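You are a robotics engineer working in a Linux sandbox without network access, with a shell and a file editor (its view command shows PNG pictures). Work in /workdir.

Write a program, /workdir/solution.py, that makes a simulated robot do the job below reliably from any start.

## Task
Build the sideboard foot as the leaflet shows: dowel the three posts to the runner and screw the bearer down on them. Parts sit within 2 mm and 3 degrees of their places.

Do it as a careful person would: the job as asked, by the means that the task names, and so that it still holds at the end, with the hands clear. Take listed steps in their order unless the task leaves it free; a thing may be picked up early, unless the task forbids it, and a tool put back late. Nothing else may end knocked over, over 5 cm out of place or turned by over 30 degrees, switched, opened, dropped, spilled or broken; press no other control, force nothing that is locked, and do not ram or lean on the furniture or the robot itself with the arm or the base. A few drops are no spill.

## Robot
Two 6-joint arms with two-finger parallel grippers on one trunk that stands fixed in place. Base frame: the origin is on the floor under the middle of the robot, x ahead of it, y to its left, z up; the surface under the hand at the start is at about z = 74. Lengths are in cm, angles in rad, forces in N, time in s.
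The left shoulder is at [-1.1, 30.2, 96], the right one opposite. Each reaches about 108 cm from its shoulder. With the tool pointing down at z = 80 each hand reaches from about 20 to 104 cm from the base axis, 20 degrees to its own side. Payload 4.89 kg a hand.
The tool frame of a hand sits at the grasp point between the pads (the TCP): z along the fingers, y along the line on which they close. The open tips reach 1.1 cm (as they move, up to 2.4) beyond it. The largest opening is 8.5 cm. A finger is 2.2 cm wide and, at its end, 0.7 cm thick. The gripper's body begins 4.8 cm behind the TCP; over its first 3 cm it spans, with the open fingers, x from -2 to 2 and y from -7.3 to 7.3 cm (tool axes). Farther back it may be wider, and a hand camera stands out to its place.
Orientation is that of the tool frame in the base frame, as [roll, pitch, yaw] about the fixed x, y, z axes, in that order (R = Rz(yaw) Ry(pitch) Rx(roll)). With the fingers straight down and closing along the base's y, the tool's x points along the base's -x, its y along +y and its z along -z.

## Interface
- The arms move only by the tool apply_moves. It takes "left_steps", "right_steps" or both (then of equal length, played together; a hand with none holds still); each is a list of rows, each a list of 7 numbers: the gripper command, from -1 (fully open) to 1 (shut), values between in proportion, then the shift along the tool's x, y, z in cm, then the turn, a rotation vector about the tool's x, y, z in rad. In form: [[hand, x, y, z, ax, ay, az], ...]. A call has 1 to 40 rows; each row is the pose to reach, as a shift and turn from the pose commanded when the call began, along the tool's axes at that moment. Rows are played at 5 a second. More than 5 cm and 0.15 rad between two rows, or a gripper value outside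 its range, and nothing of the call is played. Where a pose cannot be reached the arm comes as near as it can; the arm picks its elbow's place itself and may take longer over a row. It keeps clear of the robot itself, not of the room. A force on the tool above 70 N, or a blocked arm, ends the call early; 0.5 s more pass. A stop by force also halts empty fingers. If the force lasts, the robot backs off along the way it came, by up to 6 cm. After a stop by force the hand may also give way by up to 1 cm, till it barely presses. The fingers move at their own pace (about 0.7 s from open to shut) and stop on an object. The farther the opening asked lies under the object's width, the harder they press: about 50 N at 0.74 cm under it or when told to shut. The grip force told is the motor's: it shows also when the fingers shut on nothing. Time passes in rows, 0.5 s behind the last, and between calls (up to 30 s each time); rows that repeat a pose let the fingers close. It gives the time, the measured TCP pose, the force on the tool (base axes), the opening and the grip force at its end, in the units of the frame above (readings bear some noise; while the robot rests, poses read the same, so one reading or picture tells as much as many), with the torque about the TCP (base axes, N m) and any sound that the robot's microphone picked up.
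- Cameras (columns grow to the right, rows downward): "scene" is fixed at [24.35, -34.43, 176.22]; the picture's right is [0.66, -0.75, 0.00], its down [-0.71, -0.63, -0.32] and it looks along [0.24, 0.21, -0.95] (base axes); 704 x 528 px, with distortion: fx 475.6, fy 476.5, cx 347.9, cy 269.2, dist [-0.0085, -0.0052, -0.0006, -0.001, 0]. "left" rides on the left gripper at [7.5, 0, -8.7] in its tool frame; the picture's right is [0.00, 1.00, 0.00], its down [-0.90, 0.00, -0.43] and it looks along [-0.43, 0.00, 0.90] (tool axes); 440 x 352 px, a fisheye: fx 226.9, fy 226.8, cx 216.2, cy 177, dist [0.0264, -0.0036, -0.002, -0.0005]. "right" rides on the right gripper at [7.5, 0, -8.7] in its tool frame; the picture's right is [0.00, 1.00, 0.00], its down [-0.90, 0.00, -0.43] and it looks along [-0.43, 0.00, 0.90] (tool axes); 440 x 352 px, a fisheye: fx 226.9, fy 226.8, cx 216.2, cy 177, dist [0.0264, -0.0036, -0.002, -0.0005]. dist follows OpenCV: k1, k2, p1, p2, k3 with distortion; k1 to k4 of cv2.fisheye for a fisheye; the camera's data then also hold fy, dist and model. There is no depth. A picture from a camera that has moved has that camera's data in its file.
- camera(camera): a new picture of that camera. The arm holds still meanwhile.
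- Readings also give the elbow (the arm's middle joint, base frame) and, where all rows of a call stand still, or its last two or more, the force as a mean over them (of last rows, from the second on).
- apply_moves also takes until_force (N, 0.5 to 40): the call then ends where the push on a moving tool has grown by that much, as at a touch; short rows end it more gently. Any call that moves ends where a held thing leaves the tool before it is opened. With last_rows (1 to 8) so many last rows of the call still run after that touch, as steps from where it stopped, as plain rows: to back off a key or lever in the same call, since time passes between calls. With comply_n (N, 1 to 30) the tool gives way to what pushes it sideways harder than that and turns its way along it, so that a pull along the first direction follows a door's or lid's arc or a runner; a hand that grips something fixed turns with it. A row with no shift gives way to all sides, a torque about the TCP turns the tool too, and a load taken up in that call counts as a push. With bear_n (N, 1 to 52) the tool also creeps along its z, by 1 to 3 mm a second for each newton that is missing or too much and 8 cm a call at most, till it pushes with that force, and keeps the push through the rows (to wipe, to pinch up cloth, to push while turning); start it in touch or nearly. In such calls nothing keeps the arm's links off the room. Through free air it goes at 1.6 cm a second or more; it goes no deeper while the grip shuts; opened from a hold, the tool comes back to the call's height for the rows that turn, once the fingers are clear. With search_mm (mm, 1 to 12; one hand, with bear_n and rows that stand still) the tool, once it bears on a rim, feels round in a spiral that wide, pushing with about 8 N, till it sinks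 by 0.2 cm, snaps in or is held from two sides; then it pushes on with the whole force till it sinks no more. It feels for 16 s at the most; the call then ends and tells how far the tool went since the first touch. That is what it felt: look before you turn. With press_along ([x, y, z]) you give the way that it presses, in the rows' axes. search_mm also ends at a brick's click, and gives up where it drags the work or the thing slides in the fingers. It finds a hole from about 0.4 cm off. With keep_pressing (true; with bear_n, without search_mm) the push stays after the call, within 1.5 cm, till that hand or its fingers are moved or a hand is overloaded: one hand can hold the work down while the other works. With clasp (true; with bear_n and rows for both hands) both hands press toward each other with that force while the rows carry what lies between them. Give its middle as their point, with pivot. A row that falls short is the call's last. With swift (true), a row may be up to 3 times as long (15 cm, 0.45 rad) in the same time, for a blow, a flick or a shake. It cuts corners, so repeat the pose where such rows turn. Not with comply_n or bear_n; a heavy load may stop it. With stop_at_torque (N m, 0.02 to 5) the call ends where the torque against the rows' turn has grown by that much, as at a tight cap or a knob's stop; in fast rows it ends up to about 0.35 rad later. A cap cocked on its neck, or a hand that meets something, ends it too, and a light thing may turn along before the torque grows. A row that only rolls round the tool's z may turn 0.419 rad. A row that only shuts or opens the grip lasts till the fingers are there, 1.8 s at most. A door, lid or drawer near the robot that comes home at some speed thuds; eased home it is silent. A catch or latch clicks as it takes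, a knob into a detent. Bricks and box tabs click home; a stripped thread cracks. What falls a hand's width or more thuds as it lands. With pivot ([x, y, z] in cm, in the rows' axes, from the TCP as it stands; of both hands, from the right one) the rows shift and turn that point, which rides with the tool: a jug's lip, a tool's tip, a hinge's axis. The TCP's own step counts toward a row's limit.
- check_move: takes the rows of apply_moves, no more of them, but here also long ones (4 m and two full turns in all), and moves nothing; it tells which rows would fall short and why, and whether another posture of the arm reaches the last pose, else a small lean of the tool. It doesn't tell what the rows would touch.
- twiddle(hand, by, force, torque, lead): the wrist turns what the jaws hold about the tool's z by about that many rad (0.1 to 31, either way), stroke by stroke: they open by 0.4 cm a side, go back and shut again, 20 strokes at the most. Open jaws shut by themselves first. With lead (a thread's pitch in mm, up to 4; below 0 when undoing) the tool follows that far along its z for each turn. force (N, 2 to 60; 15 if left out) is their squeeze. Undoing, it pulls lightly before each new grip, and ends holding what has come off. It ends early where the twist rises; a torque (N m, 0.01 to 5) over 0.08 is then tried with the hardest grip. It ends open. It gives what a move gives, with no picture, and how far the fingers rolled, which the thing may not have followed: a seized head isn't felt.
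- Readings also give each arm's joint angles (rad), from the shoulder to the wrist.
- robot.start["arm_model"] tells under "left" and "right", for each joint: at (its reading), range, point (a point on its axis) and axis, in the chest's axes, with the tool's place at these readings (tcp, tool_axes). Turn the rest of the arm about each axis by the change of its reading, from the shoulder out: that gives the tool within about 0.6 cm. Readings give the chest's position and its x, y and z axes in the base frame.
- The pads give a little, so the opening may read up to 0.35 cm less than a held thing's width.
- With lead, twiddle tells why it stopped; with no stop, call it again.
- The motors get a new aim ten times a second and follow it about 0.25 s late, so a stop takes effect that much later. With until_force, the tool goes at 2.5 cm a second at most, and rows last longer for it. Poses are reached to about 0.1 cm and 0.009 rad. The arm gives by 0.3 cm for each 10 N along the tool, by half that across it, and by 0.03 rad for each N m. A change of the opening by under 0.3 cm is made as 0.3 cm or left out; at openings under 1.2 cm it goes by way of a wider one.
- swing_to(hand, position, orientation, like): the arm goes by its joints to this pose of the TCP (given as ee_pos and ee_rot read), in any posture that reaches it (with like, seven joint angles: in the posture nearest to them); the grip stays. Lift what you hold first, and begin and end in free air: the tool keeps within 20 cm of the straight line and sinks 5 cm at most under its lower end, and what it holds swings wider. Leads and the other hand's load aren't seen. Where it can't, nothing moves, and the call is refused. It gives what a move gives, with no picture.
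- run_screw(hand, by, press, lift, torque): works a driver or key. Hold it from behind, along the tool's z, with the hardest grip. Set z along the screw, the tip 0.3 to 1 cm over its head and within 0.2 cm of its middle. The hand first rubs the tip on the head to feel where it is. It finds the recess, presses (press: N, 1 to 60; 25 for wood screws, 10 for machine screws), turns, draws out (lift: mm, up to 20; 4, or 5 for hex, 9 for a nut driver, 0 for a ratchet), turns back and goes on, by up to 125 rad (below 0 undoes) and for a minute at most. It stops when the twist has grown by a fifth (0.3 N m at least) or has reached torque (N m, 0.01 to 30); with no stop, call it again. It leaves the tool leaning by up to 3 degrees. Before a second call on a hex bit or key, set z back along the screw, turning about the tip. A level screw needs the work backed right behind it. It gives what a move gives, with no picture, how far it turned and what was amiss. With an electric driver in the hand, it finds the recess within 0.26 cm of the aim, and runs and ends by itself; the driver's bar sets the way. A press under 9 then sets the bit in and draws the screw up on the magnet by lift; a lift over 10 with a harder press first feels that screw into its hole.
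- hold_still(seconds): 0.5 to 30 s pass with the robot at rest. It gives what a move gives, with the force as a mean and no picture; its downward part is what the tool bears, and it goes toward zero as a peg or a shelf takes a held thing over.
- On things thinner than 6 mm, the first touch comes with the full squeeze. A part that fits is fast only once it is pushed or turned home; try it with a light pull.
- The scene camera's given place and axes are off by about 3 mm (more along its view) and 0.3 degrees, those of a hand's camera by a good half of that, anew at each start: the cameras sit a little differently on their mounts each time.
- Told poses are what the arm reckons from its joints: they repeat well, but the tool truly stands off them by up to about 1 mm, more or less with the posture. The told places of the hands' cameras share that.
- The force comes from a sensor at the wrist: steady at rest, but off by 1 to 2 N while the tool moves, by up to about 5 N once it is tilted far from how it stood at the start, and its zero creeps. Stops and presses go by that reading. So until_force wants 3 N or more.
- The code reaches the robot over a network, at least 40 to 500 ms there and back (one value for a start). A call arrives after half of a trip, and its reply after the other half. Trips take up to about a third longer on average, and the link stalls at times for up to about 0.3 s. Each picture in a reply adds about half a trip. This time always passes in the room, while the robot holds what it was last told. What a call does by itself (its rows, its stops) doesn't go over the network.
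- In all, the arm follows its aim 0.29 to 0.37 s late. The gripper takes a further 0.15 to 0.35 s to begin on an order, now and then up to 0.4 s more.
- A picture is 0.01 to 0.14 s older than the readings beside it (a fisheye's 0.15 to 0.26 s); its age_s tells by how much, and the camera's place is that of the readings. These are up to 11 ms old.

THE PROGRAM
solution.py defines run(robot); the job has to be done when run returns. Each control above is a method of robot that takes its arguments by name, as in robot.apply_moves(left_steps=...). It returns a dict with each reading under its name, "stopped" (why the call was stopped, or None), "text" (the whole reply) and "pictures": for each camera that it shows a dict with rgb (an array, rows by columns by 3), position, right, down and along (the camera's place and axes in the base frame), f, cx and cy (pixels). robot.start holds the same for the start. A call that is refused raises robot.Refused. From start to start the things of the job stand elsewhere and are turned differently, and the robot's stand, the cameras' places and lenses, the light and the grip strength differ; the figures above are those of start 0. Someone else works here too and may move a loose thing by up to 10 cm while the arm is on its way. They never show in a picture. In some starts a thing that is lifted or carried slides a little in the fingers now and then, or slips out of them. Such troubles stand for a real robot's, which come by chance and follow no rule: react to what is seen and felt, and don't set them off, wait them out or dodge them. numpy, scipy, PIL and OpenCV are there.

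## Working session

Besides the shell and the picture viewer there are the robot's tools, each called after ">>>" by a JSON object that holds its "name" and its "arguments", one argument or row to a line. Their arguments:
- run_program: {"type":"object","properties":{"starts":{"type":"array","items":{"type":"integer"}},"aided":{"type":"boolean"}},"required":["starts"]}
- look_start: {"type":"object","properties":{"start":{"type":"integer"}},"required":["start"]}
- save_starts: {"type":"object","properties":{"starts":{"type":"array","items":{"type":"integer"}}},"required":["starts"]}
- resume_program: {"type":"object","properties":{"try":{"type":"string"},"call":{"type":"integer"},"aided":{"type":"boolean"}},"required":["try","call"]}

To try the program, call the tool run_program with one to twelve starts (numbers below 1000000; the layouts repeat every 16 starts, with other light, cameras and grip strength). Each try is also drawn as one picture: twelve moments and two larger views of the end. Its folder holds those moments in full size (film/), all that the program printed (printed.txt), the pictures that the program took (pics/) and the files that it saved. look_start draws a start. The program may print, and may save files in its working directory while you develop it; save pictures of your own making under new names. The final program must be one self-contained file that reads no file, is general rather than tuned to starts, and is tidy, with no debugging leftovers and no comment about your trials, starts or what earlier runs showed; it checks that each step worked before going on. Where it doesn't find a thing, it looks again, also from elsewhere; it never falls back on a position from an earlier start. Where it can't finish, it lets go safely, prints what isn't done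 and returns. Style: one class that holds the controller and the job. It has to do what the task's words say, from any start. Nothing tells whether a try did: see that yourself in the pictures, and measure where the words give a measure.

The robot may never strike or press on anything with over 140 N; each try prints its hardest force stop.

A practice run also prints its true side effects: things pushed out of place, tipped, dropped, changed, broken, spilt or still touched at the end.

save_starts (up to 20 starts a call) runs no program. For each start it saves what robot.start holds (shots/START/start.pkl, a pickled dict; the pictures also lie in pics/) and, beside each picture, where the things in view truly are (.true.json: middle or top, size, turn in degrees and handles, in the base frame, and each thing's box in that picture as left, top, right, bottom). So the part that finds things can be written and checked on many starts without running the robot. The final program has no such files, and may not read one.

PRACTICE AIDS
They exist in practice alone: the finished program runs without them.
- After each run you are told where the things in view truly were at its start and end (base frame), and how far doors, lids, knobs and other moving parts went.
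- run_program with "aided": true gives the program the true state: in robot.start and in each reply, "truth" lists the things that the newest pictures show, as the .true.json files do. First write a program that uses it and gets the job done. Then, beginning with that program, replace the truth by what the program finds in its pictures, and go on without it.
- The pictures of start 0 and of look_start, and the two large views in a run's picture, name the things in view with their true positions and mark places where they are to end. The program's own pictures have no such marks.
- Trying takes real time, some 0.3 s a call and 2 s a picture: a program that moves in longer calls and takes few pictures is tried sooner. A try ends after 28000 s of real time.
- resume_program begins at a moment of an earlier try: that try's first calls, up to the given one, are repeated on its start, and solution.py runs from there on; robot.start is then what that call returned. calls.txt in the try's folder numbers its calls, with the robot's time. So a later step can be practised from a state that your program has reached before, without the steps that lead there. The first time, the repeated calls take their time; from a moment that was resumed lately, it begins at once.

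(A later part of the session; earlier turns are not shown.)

View /workdir/pics/a.png

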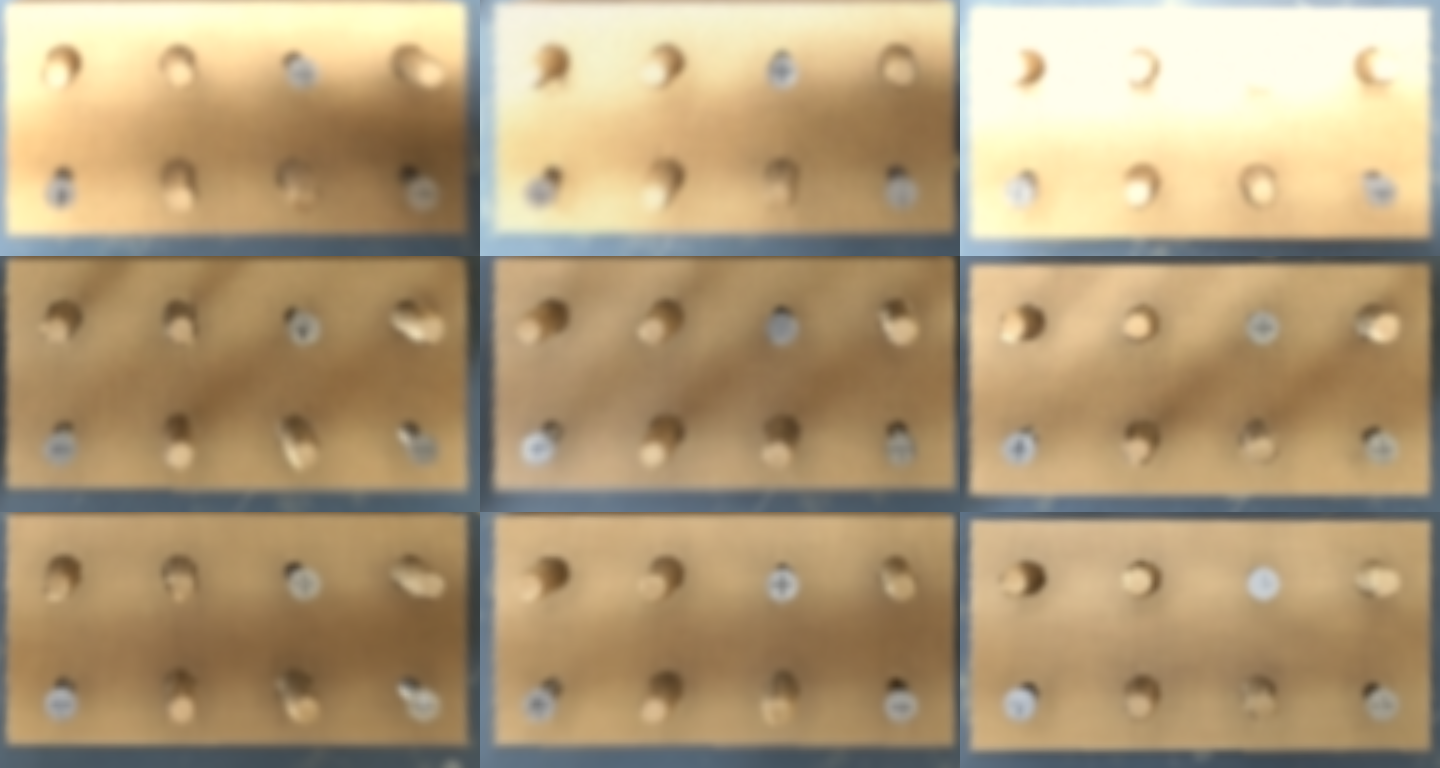

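```bash
cd /workdir; cat dev/a_vision.py
```

```text
"""Builds the sideboard foot: dowels and posts on the runner, the bearer screwed down on them.

Lengths are in cm, angles in rad, forces in N. A pose is a 4 x 4 matrix in the base frame. A part's
frame has its origin in the middle of its box, x along its length and z up.
"""
from functools import partial
from itertools import product
from types import SimpleNamespace as Record

import cv2
import numpy as np
from scipy import ndimage
from scipy.optimize import least_squares
from scipy.spatial.transform import Rotation

BENCH = 74.0
BENCH_TINT = np.array([0.84, 1.0, 1.12])
AREA = (16.0, 84.0, -66.0, 46.0)

RUNNER = Record(name='runner', size=(36.0, 5.0, 2.6), top=2.6, hue=(8, 30),
                marks=(-14.1, -10.9, 0.0, 10.9, 14.1), mark_radius=0.38)
BEARER = Record(name='bearer', size=(33.0, 5.0, 1.8), top=1.8, hue=(8, 30),
                marks=(-12.5, 0.0, 12.5), mark_radius=0.24)
WIDE = Record(name='wide post', size=(5.6, 3.6, 6.0), top=6.0, hue=None, marks=(0.0,), mark_radius=0.15)
NARROW = Record(name='narrow post', size=(4.0, 3.6, 6.0), top=6.0, hue=None, marks=(0.0,), mark_radius=0.15)
STAND = Record(name='stand', size=(12.0, 6.0, 3.9), top=3.9, hue=(30, 62), marks=(), mark_radius=0.0)
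BLOCK = Record(name='tool block', size=(19.0, 7.0, 7.0), top=7.0, hue=(30, 62), marks=(), mark_radius=0.0)
DRIVER = Record(name='driver', size=(3.95, 3.95, 10.4), top=22.45, hue=(8, 30), marks=(), mark_radius=0.0)
HAND_DRIVER = Record(name='hand driver', size=(3.4, 3.4, 13.0))
DOWEL = Record(name='dowel', size=(0.8, 0.8, 3.0))
DRIVER_SEAT = 4.2
COUNTERSINK = 0.1


# ---------------------------------------------------------------------------------------- geometry

def pose(position=(0, 0, 0), turn=(0, 0, 0)):
    """The pose with this position and rotation vector."""
    out = np.eye(4)
    out[:3, :3] = Rotation.from_rotvec(turn).as_matrix()
    out[:3, 3] = position
    return out


def upright(x, y, z, yaw):
    return pose((x, y, z), (0, 0, yaw))


def inverse(frame):
    return np.linalg.inv(frame)


def carry(frame, points):
    """Points given in a frame, in that frame's parent."""
    return np.asarray(points, float) @ frame[:3, :3].T + frame[:3, 3]


def turn_of(frame):
    return Rotation.from_matrix(frame[:3, :3]).as_rotvec()


def yaw_of(frame):
    return np.arctan2(frame[1, 0], frame[0, 0])


def wrap(angle, period=2 * np.pi):
    return (angle + period / 2) % period - period / 2


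def corners(size):
    return np.array(list(product((-0.5, 0.5), repeat=3))) * size


def tip_reach(width):
    """How far the finger tips stand beyond the TCP at this opening."""
    return 2.4 - 5.7 * (1 - np.sqrt(1 - (width / 11.4 - 0.1) ** 2))


MOUNT = pose((7.5, 0, -8.7), (0, -0.4455, 0)) @ pose(turn=(0, 0, np.pi / 2))


# ---------------------------------------------------------------------------------------- pictures

def project(view, points, frame=None):
    """Pixels of base-frame points in a fisheye view."""
    frame = view.frame if frame is None else frame
    local = (np.asarray(points, float) - frame[:3, 3]) @ frame[:3, :3]
    radius = np.hypot(local[..., 0], local[..., 1]) + 1e-9
    angle = np.minimum(np.arctan2(radius, local[..., 2]), 1.5)
    bent = angle * np.polyval([*view.dist[::-1], 1.0], angle ** 2)
    return local[..., :2] * (bent / radius)[..., None] * view.focal + view.centre


def cast(view, pixels, height):
    """Where the rays through these pixels meet the level plane at this height."""
    flat = (np.asarray(pixels, float) - view.centre) / view.focal
    bent = np.hypot(flat[..., 0], flat[..., 1]) + 1e-9
    angle = bent
    for _ in range(5):
        angle = bent / np.polyval([*view.dist[::-1], 1.0], angle ** 2)
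    rays = np.concatenate([flat * (np.sin(angle) / bent)[..., None], np.cos(angle)[..., None]], -1)
    rays = rays @ view.frame[:3, :3].T
    return view.frame[:3, 3] + rays * ((height - view.frame[2, 3]) / rays[..., 2])[..., None]


def sample(image, pixels):
    """The image at these pixels, zero outside it."""
    grid = np.asarray(pixels, np.float32)
    rows = grid.reshape(-1, grid.shape[-2], 2)
    out = cv2.remap(image, rows[..., 0], rows[..., 1], cv2.INTER_LINEAR, borderMode=cv2.BORDER_CONSTANT)
    return out.reshape(grid.shape[:-1] + image.shape[2:])


def cover(view, mask, points, grow=2):
    """Clears the mask where a convex body with these corners is seen."""
    points = np.asarray(points, float)
    share = np.linspace(0, 1, 5)[:, None, None, None]
    filled = (points[:, None] * share + points[None] * (1 - share)).reshape(-1, 3)
    outline = cv2.convexHull(np.round(project(view, filled)).astype(np.int32))
    cv2.fillConvexPoly(mask, outline, 0)
    cv2.polylines(mask, [outline], True, 0, 2 * grow + 1)


def finger_boxes(width):
    """The gripper's fingers and links as (low corner, high corner) in the tool frame, for +y."""
    half, tip = width / 2, tip_reach(width)
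    return [((-1.15, half, tip - 4.0), (1.15, half + 0.8, tip)),
            ((-0.9, half, tip - 6.0), (0.9, half + 1.7, tip - 1.6)),
            ((-1.9, half * 0.8 + 0.2, tip - 7.5), (1.9, half + 3.6, tip - 4.6)),
            ((-1.9, 0.5 * half + 0.6, -9.0), (1.9, 7.5, tip - 6.0))]


def make_view(picture, width, mount_error):
    """A hand camera's picture with its corrected pose, colour maps and the mask of usable pixels."""
    told = np.eye(4)
    left, _, right = np.linalg.svd(np.array([picture['right'], picture['down'], picture['along']], float).T)
    told[:3, :3], told[:3, 3] = left @ right, picture['position']
    view = Record(told=told, frame=told @ mount_error, tool=told @ inverse(MOUNT),
                  dist=np.array(picture['dist'], float), centre=np.array([picture['cx'], picture['cy']]),
                  focal=np.array([picture['f'], picture['fy']]))
    rgb = cv2.GaussianBlur(picture['rgb'].astype(np.float32), (0, 0), 0.7)
    rows, columns = np.indices(rgb.shape[:2])
    usable = ((np.hypot(columns - view.centre[0], rows - view.centre[1]) < 1.04 * view.focal[0])
              & (rows < view.centre[1] + 0.52 * view.focal[1])).astype(np.uint8)
    usable[:2] = usable[:, :2] = usable[:, -2:] = 0
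    for (low, high), side in product(finger_boxes(width), (1, -1)):
        cover(view, usable, carry(view.tool, np.array(list(product(*zip(low, high)))) * (1, side, 1)))
    view.usable = usable.astype(np.float32)
    red, green, blue = rgb[usable > 0].T
    blueness = (blue - red) / (blue + red + 20)
    bench = np.median(rgb[usable > 0][blueness > 0.55 * np.percentile(blueness, 92)], axis=0)
    view.rgb = rgb * (BENCH_TINT * bench[1] / bench).astype(np.float32)
    view.exposed = view.usable * (rgb.max(axis=2) < 248)
    view.light = np.log(rgb.mean(axis=2) + 8)
    view.warmth = (view.rgb[..., 0] - view.rgb[..., 2]) / (view.rgb[..., 0] + view.rgb[..., 2] + 20)
    glare = np.clip((rgb.min(axis=2) - 215) / 25, 0, 1)
    view.solid = np.maximum(np.clip((view.warmth + 0.105) / 0.06, 0, 1), glare)
    view.pale = view.solid * np.clip((0.17 - view.warmth) / 0.05, 0, 1)
    hue, saturation = hue_of(view.rgb)
    view.orange = (np.clip((saturation - 0.6) / 0.12, 0, 1) * np.clip((13 - np.abs(hue - 19)) / 3, 0, 1)).astype(np.float32)
    return view


def hue_of(rgb):
    """Hue in degrees and saturation of colours in the last axis."""
    red, green, blue = np.moveaxis(np.asarray(rgb, float), -1, 0)
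    high, low = np.max(rgb, axis=-1), np.min(rgb, axis=-1)
    return np.degrees(np.arctan2(np.sqrt(3) * (green - blue), 2 * red - green - blue)), (high - low) / (high + 1)


# ---------------------------------------------------------------------------------------- fitting

def box_edges(size, eye):
    """Points on the box edges seen from the eye (box frame): place, direction, on the outline or not."""
    size = np.asarray(size, float)
    points, directions, outline = [], [], []
    for axis in range(3):
        first, second = (axis + 1) % 3, (axis + 2) % 3
        for a, b in product((-1, 1), repeat=2):
            seen = [sign * eye[k] > size[k] / 2 for k, sign in ((first, a), (second, b))]
            if not any(seen):
                continue
            count = int(np.clip(size[axis] / 0.3, 4, 28))
            edge = np.zeros((count, 3))
            edge[:, axis] = np.linspace(-1, 1, count) * (size[axis] / 2 - min(0.35, size[axis] / 5))
            edge[:, first], edge[:, second] = a * size[first] / 2, b * size[second] / 2
            points.append(edge)
            directions.append(np.tile(np.eye(3)[axis], (count, 1)))
            outline.append(np.full(count, not all(seen)))
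    return np.concatenate(points), np.concatenate(directions), np.concatenate(outline)


def peak(scores):
    """Sub-sample index and height of the highest value in each row, and whether it is a true peak."""
    best = np.argmax(scores, axis=1)
    inner = np.clip(best, 1, scores.shape[1] - 2)
    before, at, after = (scores[np.arange(len(best)), inner + k] for k in (-1, 0, 1))
    shift = 0.5 * (before - after) / np.minimum(before - 2 * at + after, -1e-9)
    return inner + np.clip(shift, -0.5, 0.5), at, best == inner


def find_edges(view, usable, part, frame, reach):
    """Looks across the part's predicted edges, up to reach pixels away, for the real ones."""
    points, directions, outline = box_edges(part.size, carry(inverse(frame), view.frame[:3, 3]))
    pixels = project(view, carry(frame, points))
    along = project(view, carry(frame, points + 0.05 * directions)) - pixels
    length = np.linalg.norm(along, axis=1, keepdims=True)
    along /= length + 1e-9
    normals = along[:, ::-1] * (1, -1)
    inward = project(view, carry(frame, points * 0.98)) - pixels
    normals *= np.where(np.sum(normals * inward, axis=1) > 0, -1, 1)[:, None]
    steps = np.arange(-reach - 1, reach + 1.1, 0.5)
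    grid = (pixels[:, None] + steps[:, None] * normals[:, None])[None] + \
        np.array([-1.5, 0, 1.5])[:, None, None, None] * along[:, None]
    seen = (sample(usable, grid[1])[:, np.abs(steps) <= 3] > 0.99).all(axis=1) & (length[:, 0] > 0.08)
    free = sample(usable, grid[1])[:, 2:-2] > 0.99
    solid = sample(view.solid, grid).mean(axis=0)
    if reach > 3:
        seen &= outline
        scores = (solid[:, :-4] - solid[:, 4:]) * (1 - 0.4 * np.abs(steps[2:-2]) / reach)
        floor = 0.15
    else:
        colour = sample(view.rgb, grid).mean(axis=0)
        change = colour[:, 4:] - colour[:, :-4]
        change -= 0.6 * change.mean(axis=2, keepdims=True)
        scores = np.linalg.norm(change, axis=2) / (colour.mean(axis=(1, 2))[:, None] + 10)
        floor = 0.035
    index, height, true = peak(scores * free)
    offsets = steps[2] + 0.5 * index
    found = seen & true & (height > floor)
    return Record(points=points[found], normals=normals[found], weights=np.clip(height / floor / 3, 0.3, 1)[found],
                  pixels=(pixels + offsets[:, None] * normals)[found], sought=int(seen.sum()))


def find_mark(view, usable, frame, place, radius, reach):
    """The pixel of a dark round hole near this place of the frame's top plane, and its darkness."""
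    step = 0.03
    line = np.arange(-int((reach + 2.2 * radius) / step), int((reach + 2.2 * radius) / step) + 1) * step
    patch = np.stack([*np.meshgrid(line, line, indexing='ij'), np.zeros((len(line),) * 2)], -1) + place
    pixels = project(view, carry(frame, patch))
    middle = len(line) // 2
    near = slice(middle - int(1.4 * radius / step), middle + int(1.4 * radius / step) + 1)
    if sample(usable, pixels[near, near]).min() < 0.99:
        return None, 0.0
    light = sample(view.light, pixels)
    level = np.median(light)
    dark = np.clip(level - light, -0.2, 0.75) * (sample(usable, pixels) > 0.99)
    score = cv2.GaussianBlur(dark, (0, 0), 0.6 * radius / step) - cv2.GaussianBlur(dark, (0, 0), 1.4 * radius / step)
    window = np.hypot(*np.meshgrid(line, line)) <= reach
    row, column = np.unravel_index(np.argmax(np.where(window, score, -1)), score.shape)
    if np.hypot(line[row], line[column]) > reach - 1.5 * step:
        return None, 0.0
    shift = [peak(np.array([cut]))[0][0] - 1 for cut in (score[row - 1:row + 2, column], score[row, column - 1:column + 2])]
    spot = np.add(place, (line[row] + step * shift[0], line[column] + step * shift[1], 0))
    return project(view, carry(frame, spot)), float(score[row, column])


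def observe(view, usable, part, frame, reach, marks):
    """The edge points and holes of a part found in a view, as constraints along pixel directions."""
    seen = find_edges(view, usable, part, frame, reach)
    seen.edges, seen.marks = len(seen.points), []
    for x in marks if reach <= 4 else ():
        place = np.array([x, 0, part.size[2] / 2 - COUNTERSINK * (part is BEARER)])
        pixel, darkness = find_mark(view, usable, frame, place, part.mark_radius, 0.45)
        if darkness > 0.33 * part.mark_radius:
            seen.marks.append(x)
            seen.points = np.vstack([seen.points, place, place])
            seen.normals = np.vstack([seen.normals, np.eye(2)])
            seen.pixels = np.vstack([seen.pixels, pixel, pixel])
            seen.weights = np.append(seen.weights, [16 * part.mark_radius] * 2)
    return seen


def misfit(view, seen, frame, camera=None):
    return np.sum((project(view, carry(frame, seen.points), camera) - seen.pixels) * seen.normals, axis=1)


def soften(errors, scale):
    """Residuals whose squares sum to a Cauchy loss."""
    return np.sign(errors) * scale * np.sqrt(np.log1p((errors / scale) ** 2))


def masks_for(views, others):
    """Each view's usable pixels without those covered by the other (size, pose) boxes."""
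    masks = []
    for view in views:
        mask = view.usable.copy()
        for size, frame in others:
            cover(view, mask, carry(frame, corners(size)))
        masks.append(mask)
    return masks


ON_BENCH = (3.0, 3.0, 0, 0, 0, 0.5)


def fit(views, part, start, slack=ON_BENCH, reaches=(10, 6, 4, 2.5, 2), others=(), marks=None):
    """Refines a part's pose. slack is the prior's spread along and about the part's axes; 0 is fixed.

    The result's quality is the share of the edge points in view that lie where the pose puts them.
    """
    free = np.flatnonzero(slack)
    masks = masks_for(views, others)

    def placed(values):
        change = np.zeros(6)
        change[free] = values
        return start @ pose(change[:3], change[3:])

    values = np.zeros(len(free))
    for reach in reaches:
        seen = [observe(view, mask, part, placed(values), reach, part.marks if marks is None else marks)
                for view, mask in zip(views, masks)]

        def residuals(trial):
            frame = placed(trial)
            return np.concatenate([s.weights * soften(misfit(v, s, frame), max(0.7, reach / 4))
                                   for v, s in zip(views, seen)] + [trial / np.asarray(slack)[free]])

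        values = least_squares(residuals, values, method='lm', max_nfev=40).x
    frame = placed(values)
    good = sum(np.sum(np.abs(misfit(v, s, frame)[:s.edges]) < 1.2) for v, s in zip(views, seen))
    sought = sum(s.sought for s in seen)
    return Record(part=part, frame=frame, quality=good / max(sought, 20), sought=sought,
                  marks={x for s in seen for x in s.marks})


def calibrate(views, start):
    """The camera's error on its mount, from views of the runner's holes with the hand turned differently."""
    values = np.zeros(9)
    spread = np.array([0.15, 0.15, 0.15, 0.004, 0.004, 0.004, 2, 2, 0.2])

    def unpack(trial):
        return pose(trial[:3], trial[3:6]), start @ upright(trial[6], trial[7], 0, trial[8])

    for reach in (6, 4, 3, 2):
        error, frame = unpack(values)
        for view in views:
            view.frame = view.told @ error
        seen = [observe(view, view.usable, RUNNER, frame, reach, RUNNER.marks) for view in views]

        def residuals(trial):
            error, frame = unpack(trial)
            return np.concatenate([s.weights * soften(misfit(v, s, frame, v.told @ error), max(0.7, reach / 4))
                                   for v, s in zip(views, seen)] + [trial / spread])

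        values = least_squares(residuals, values, method='lm', x_scale=spread).x
    error, frame = unpack(values)
    errors = np.concatenate([misfit(v, s, frame, v.told @ error)[s.edges:] for v, s in zip(views, seen)])
    return error, frame, errors


# ---------------------------------------------------------------------------------------- searching

def plan_grid(step, area=AREA):
    return np.stack(np.meshgrid(np.arange(area[0], area[1], step), np.arange(area[2], area[3], step),
                                indexing='ij'), -1)


def hull(views, grid, height, layer='solid'):
    """How surely no view sees the bench through each point of a level grid, and how many views see it."""
    points = np.dstack([grid, np.full(grid.shape[:2], height)])
    solid, count = np.ones(grid.shape[:2], np.float32), np.zeros(grid.shape[:2])
    for view in views:
        pixels = project(view, points)
        usable = sample(view.usable, pixels) > 0.99
        solid = np.where(usable, np.minimum(solid, sample(getattr(view, layer), pixels)), solid)
        count += usable
    return solid * (count > 0), count


def candidates(views, part, count, area=AREA):
    """Poses at which the views show an outline like that of the part's top, best first."""
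    step, gap, rim = 0.25, 0.4, 1.2
    grid = plan_grid(step, area)
    solid, seen = hull(views, grid, BENCH + part.top - 0.1, 'solid' if part.hue else 'pale')
    solid[seen == 0] = 0.6
    length, width = part.size[:2]
    half = int((np.hypot(length, width) / 2 + rim) / step) + 2
    x, y = np.meshgrid(*[np.arange(-half, half + 1) * step] * 2, indexing='ij')
    best, yaws = np.zeros_like(solid), np.zeros_like(solid)
    for yaw in np.arange(-np.pi, 0, min(0.13, 0.9 / length)):
        along = np.abs(x * np.cos(yaw) + y * np.sin(yaw)) - length / 2
        across = np.abs(y * np.cos(yaw) - x * np.sin(yaw)) - width / 2
        zones = [(0.7, (along < 0) & (across < 0)),
                 (0.3, (along < 0) & (along > -0.8) & (across < 0)),
                 (-0.45, (along > gap) & (along < rim) & (across < 0)),
                 (-0.45, (across > gap) & (across < rim) & (along < 0))]
        kernel = sum(weight * zone / zone.sum() for weight, zone in zones)
        score = cv2.filter2D(solid, -1, kernel.astype(np.float32), borderType=cv2.BORDER_REPLICATE)
        yaws[score > best] = yaw
        best = np.maximum(best, score)
    found = []
    while len(found) < count and best.max() > 0.45:
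        cell = np.unravel_index(np.argmax(best), best.shape)
        found.append(upright(*grid[cell], BENCH + part.top - part.size[2] / 2, yaws[cell]))
        best[np.linalg.norm(grid - grid[cell], axis=2) < max(3.0, length / 5)] = 0
    return found


def driver_spots(views, count):
    """Places at which the views show something tall and orange, best first."""
    grid, score, spots = plan_grid(0.25), 0, []
    for z in (88.0, 91.0, 94.0):
        points = np.dstack([grid, np.full(grid.shape[:2], z)])
        orange = [sample(view.orange * view.usable, project(view, points)) for view in views]
        score = score + (np.sum(orange, axis=0) - 0.7 * np.max(orange, axis=0)) * hull(views, grid, z)[0]
    score = cv2.GaussianBlur(score, (0, 0), 5)
    while len(spots) < count and score.max() > 0.1:
        spots.append(grid[np.unravel_index(np.argmax(score), score.shape)])
        score[np.linalg.norm(grid - spots[-1], axis=2) < 5] = 0
    return spots


def fit_block(views, spot):
    """The tool block under a driver at this place; the driver stands at its -x end."""
    near = [view for view in views if np.linalg.norm(view.frame[:2, 3] - spot) < 40]
    starts = [upright(*spot, BENCH + 3.5, yaw) @ pose((DRIVER_SEAT, 0, 0)) for yaw in np.arange(-np.pi, np.pi, 0.3)]
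    return max((fit(near, BLOCK, start, reaches=(7, 4, 2.5), others=[((4.6, 4.6, 15), upright(*spot, 89, 0))])
                for start in starts), key=lambda seen: seen.quality)


def has_hue(views, part, frame):
    """Whether the top at this pose has the part's hue, as far as glare lets the views tell."""
    spots = np.array(list(product(np.linspace(-0.4, 0.4, 9), np.linspace(-0.35, 0.35, 5), [0.5]))) * part.size
    pixels = [project(view, carry(frame, spots)) for view in views]
    colours = np.concatenate([sample(view.rgb, at)[sample(view.exposed, at) > 0.99] for view, at in zip(views, pixels)])
    return not part.hue or len(colours) < 20 or part.hue[0] < hue_of(np.median(colours, axis=0))[0] < part.hue[1]


def slot_greyness(views, stand, slot):
    """How much less yellow than the stand round it the thing in a slot is."""
    ring = np.array([(np.cos(angle), np.sin(angle), 0) for angle in np.arange(0, 6.2, 0.4)])
    spots = carry(stand, np.array([0.22 * ring, 0.8 * ring]) + (*slot, 2.8))
    colours = np.array([sample(view.rgb, project(view, spots)) for view in views])
    yellow = np.median(np.log((colours[..., 1] + 5) / (colours[..., 2] + 5)), axis=2)
    return np.mean(yellow[:, 1] - yellow[:, 0])
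```

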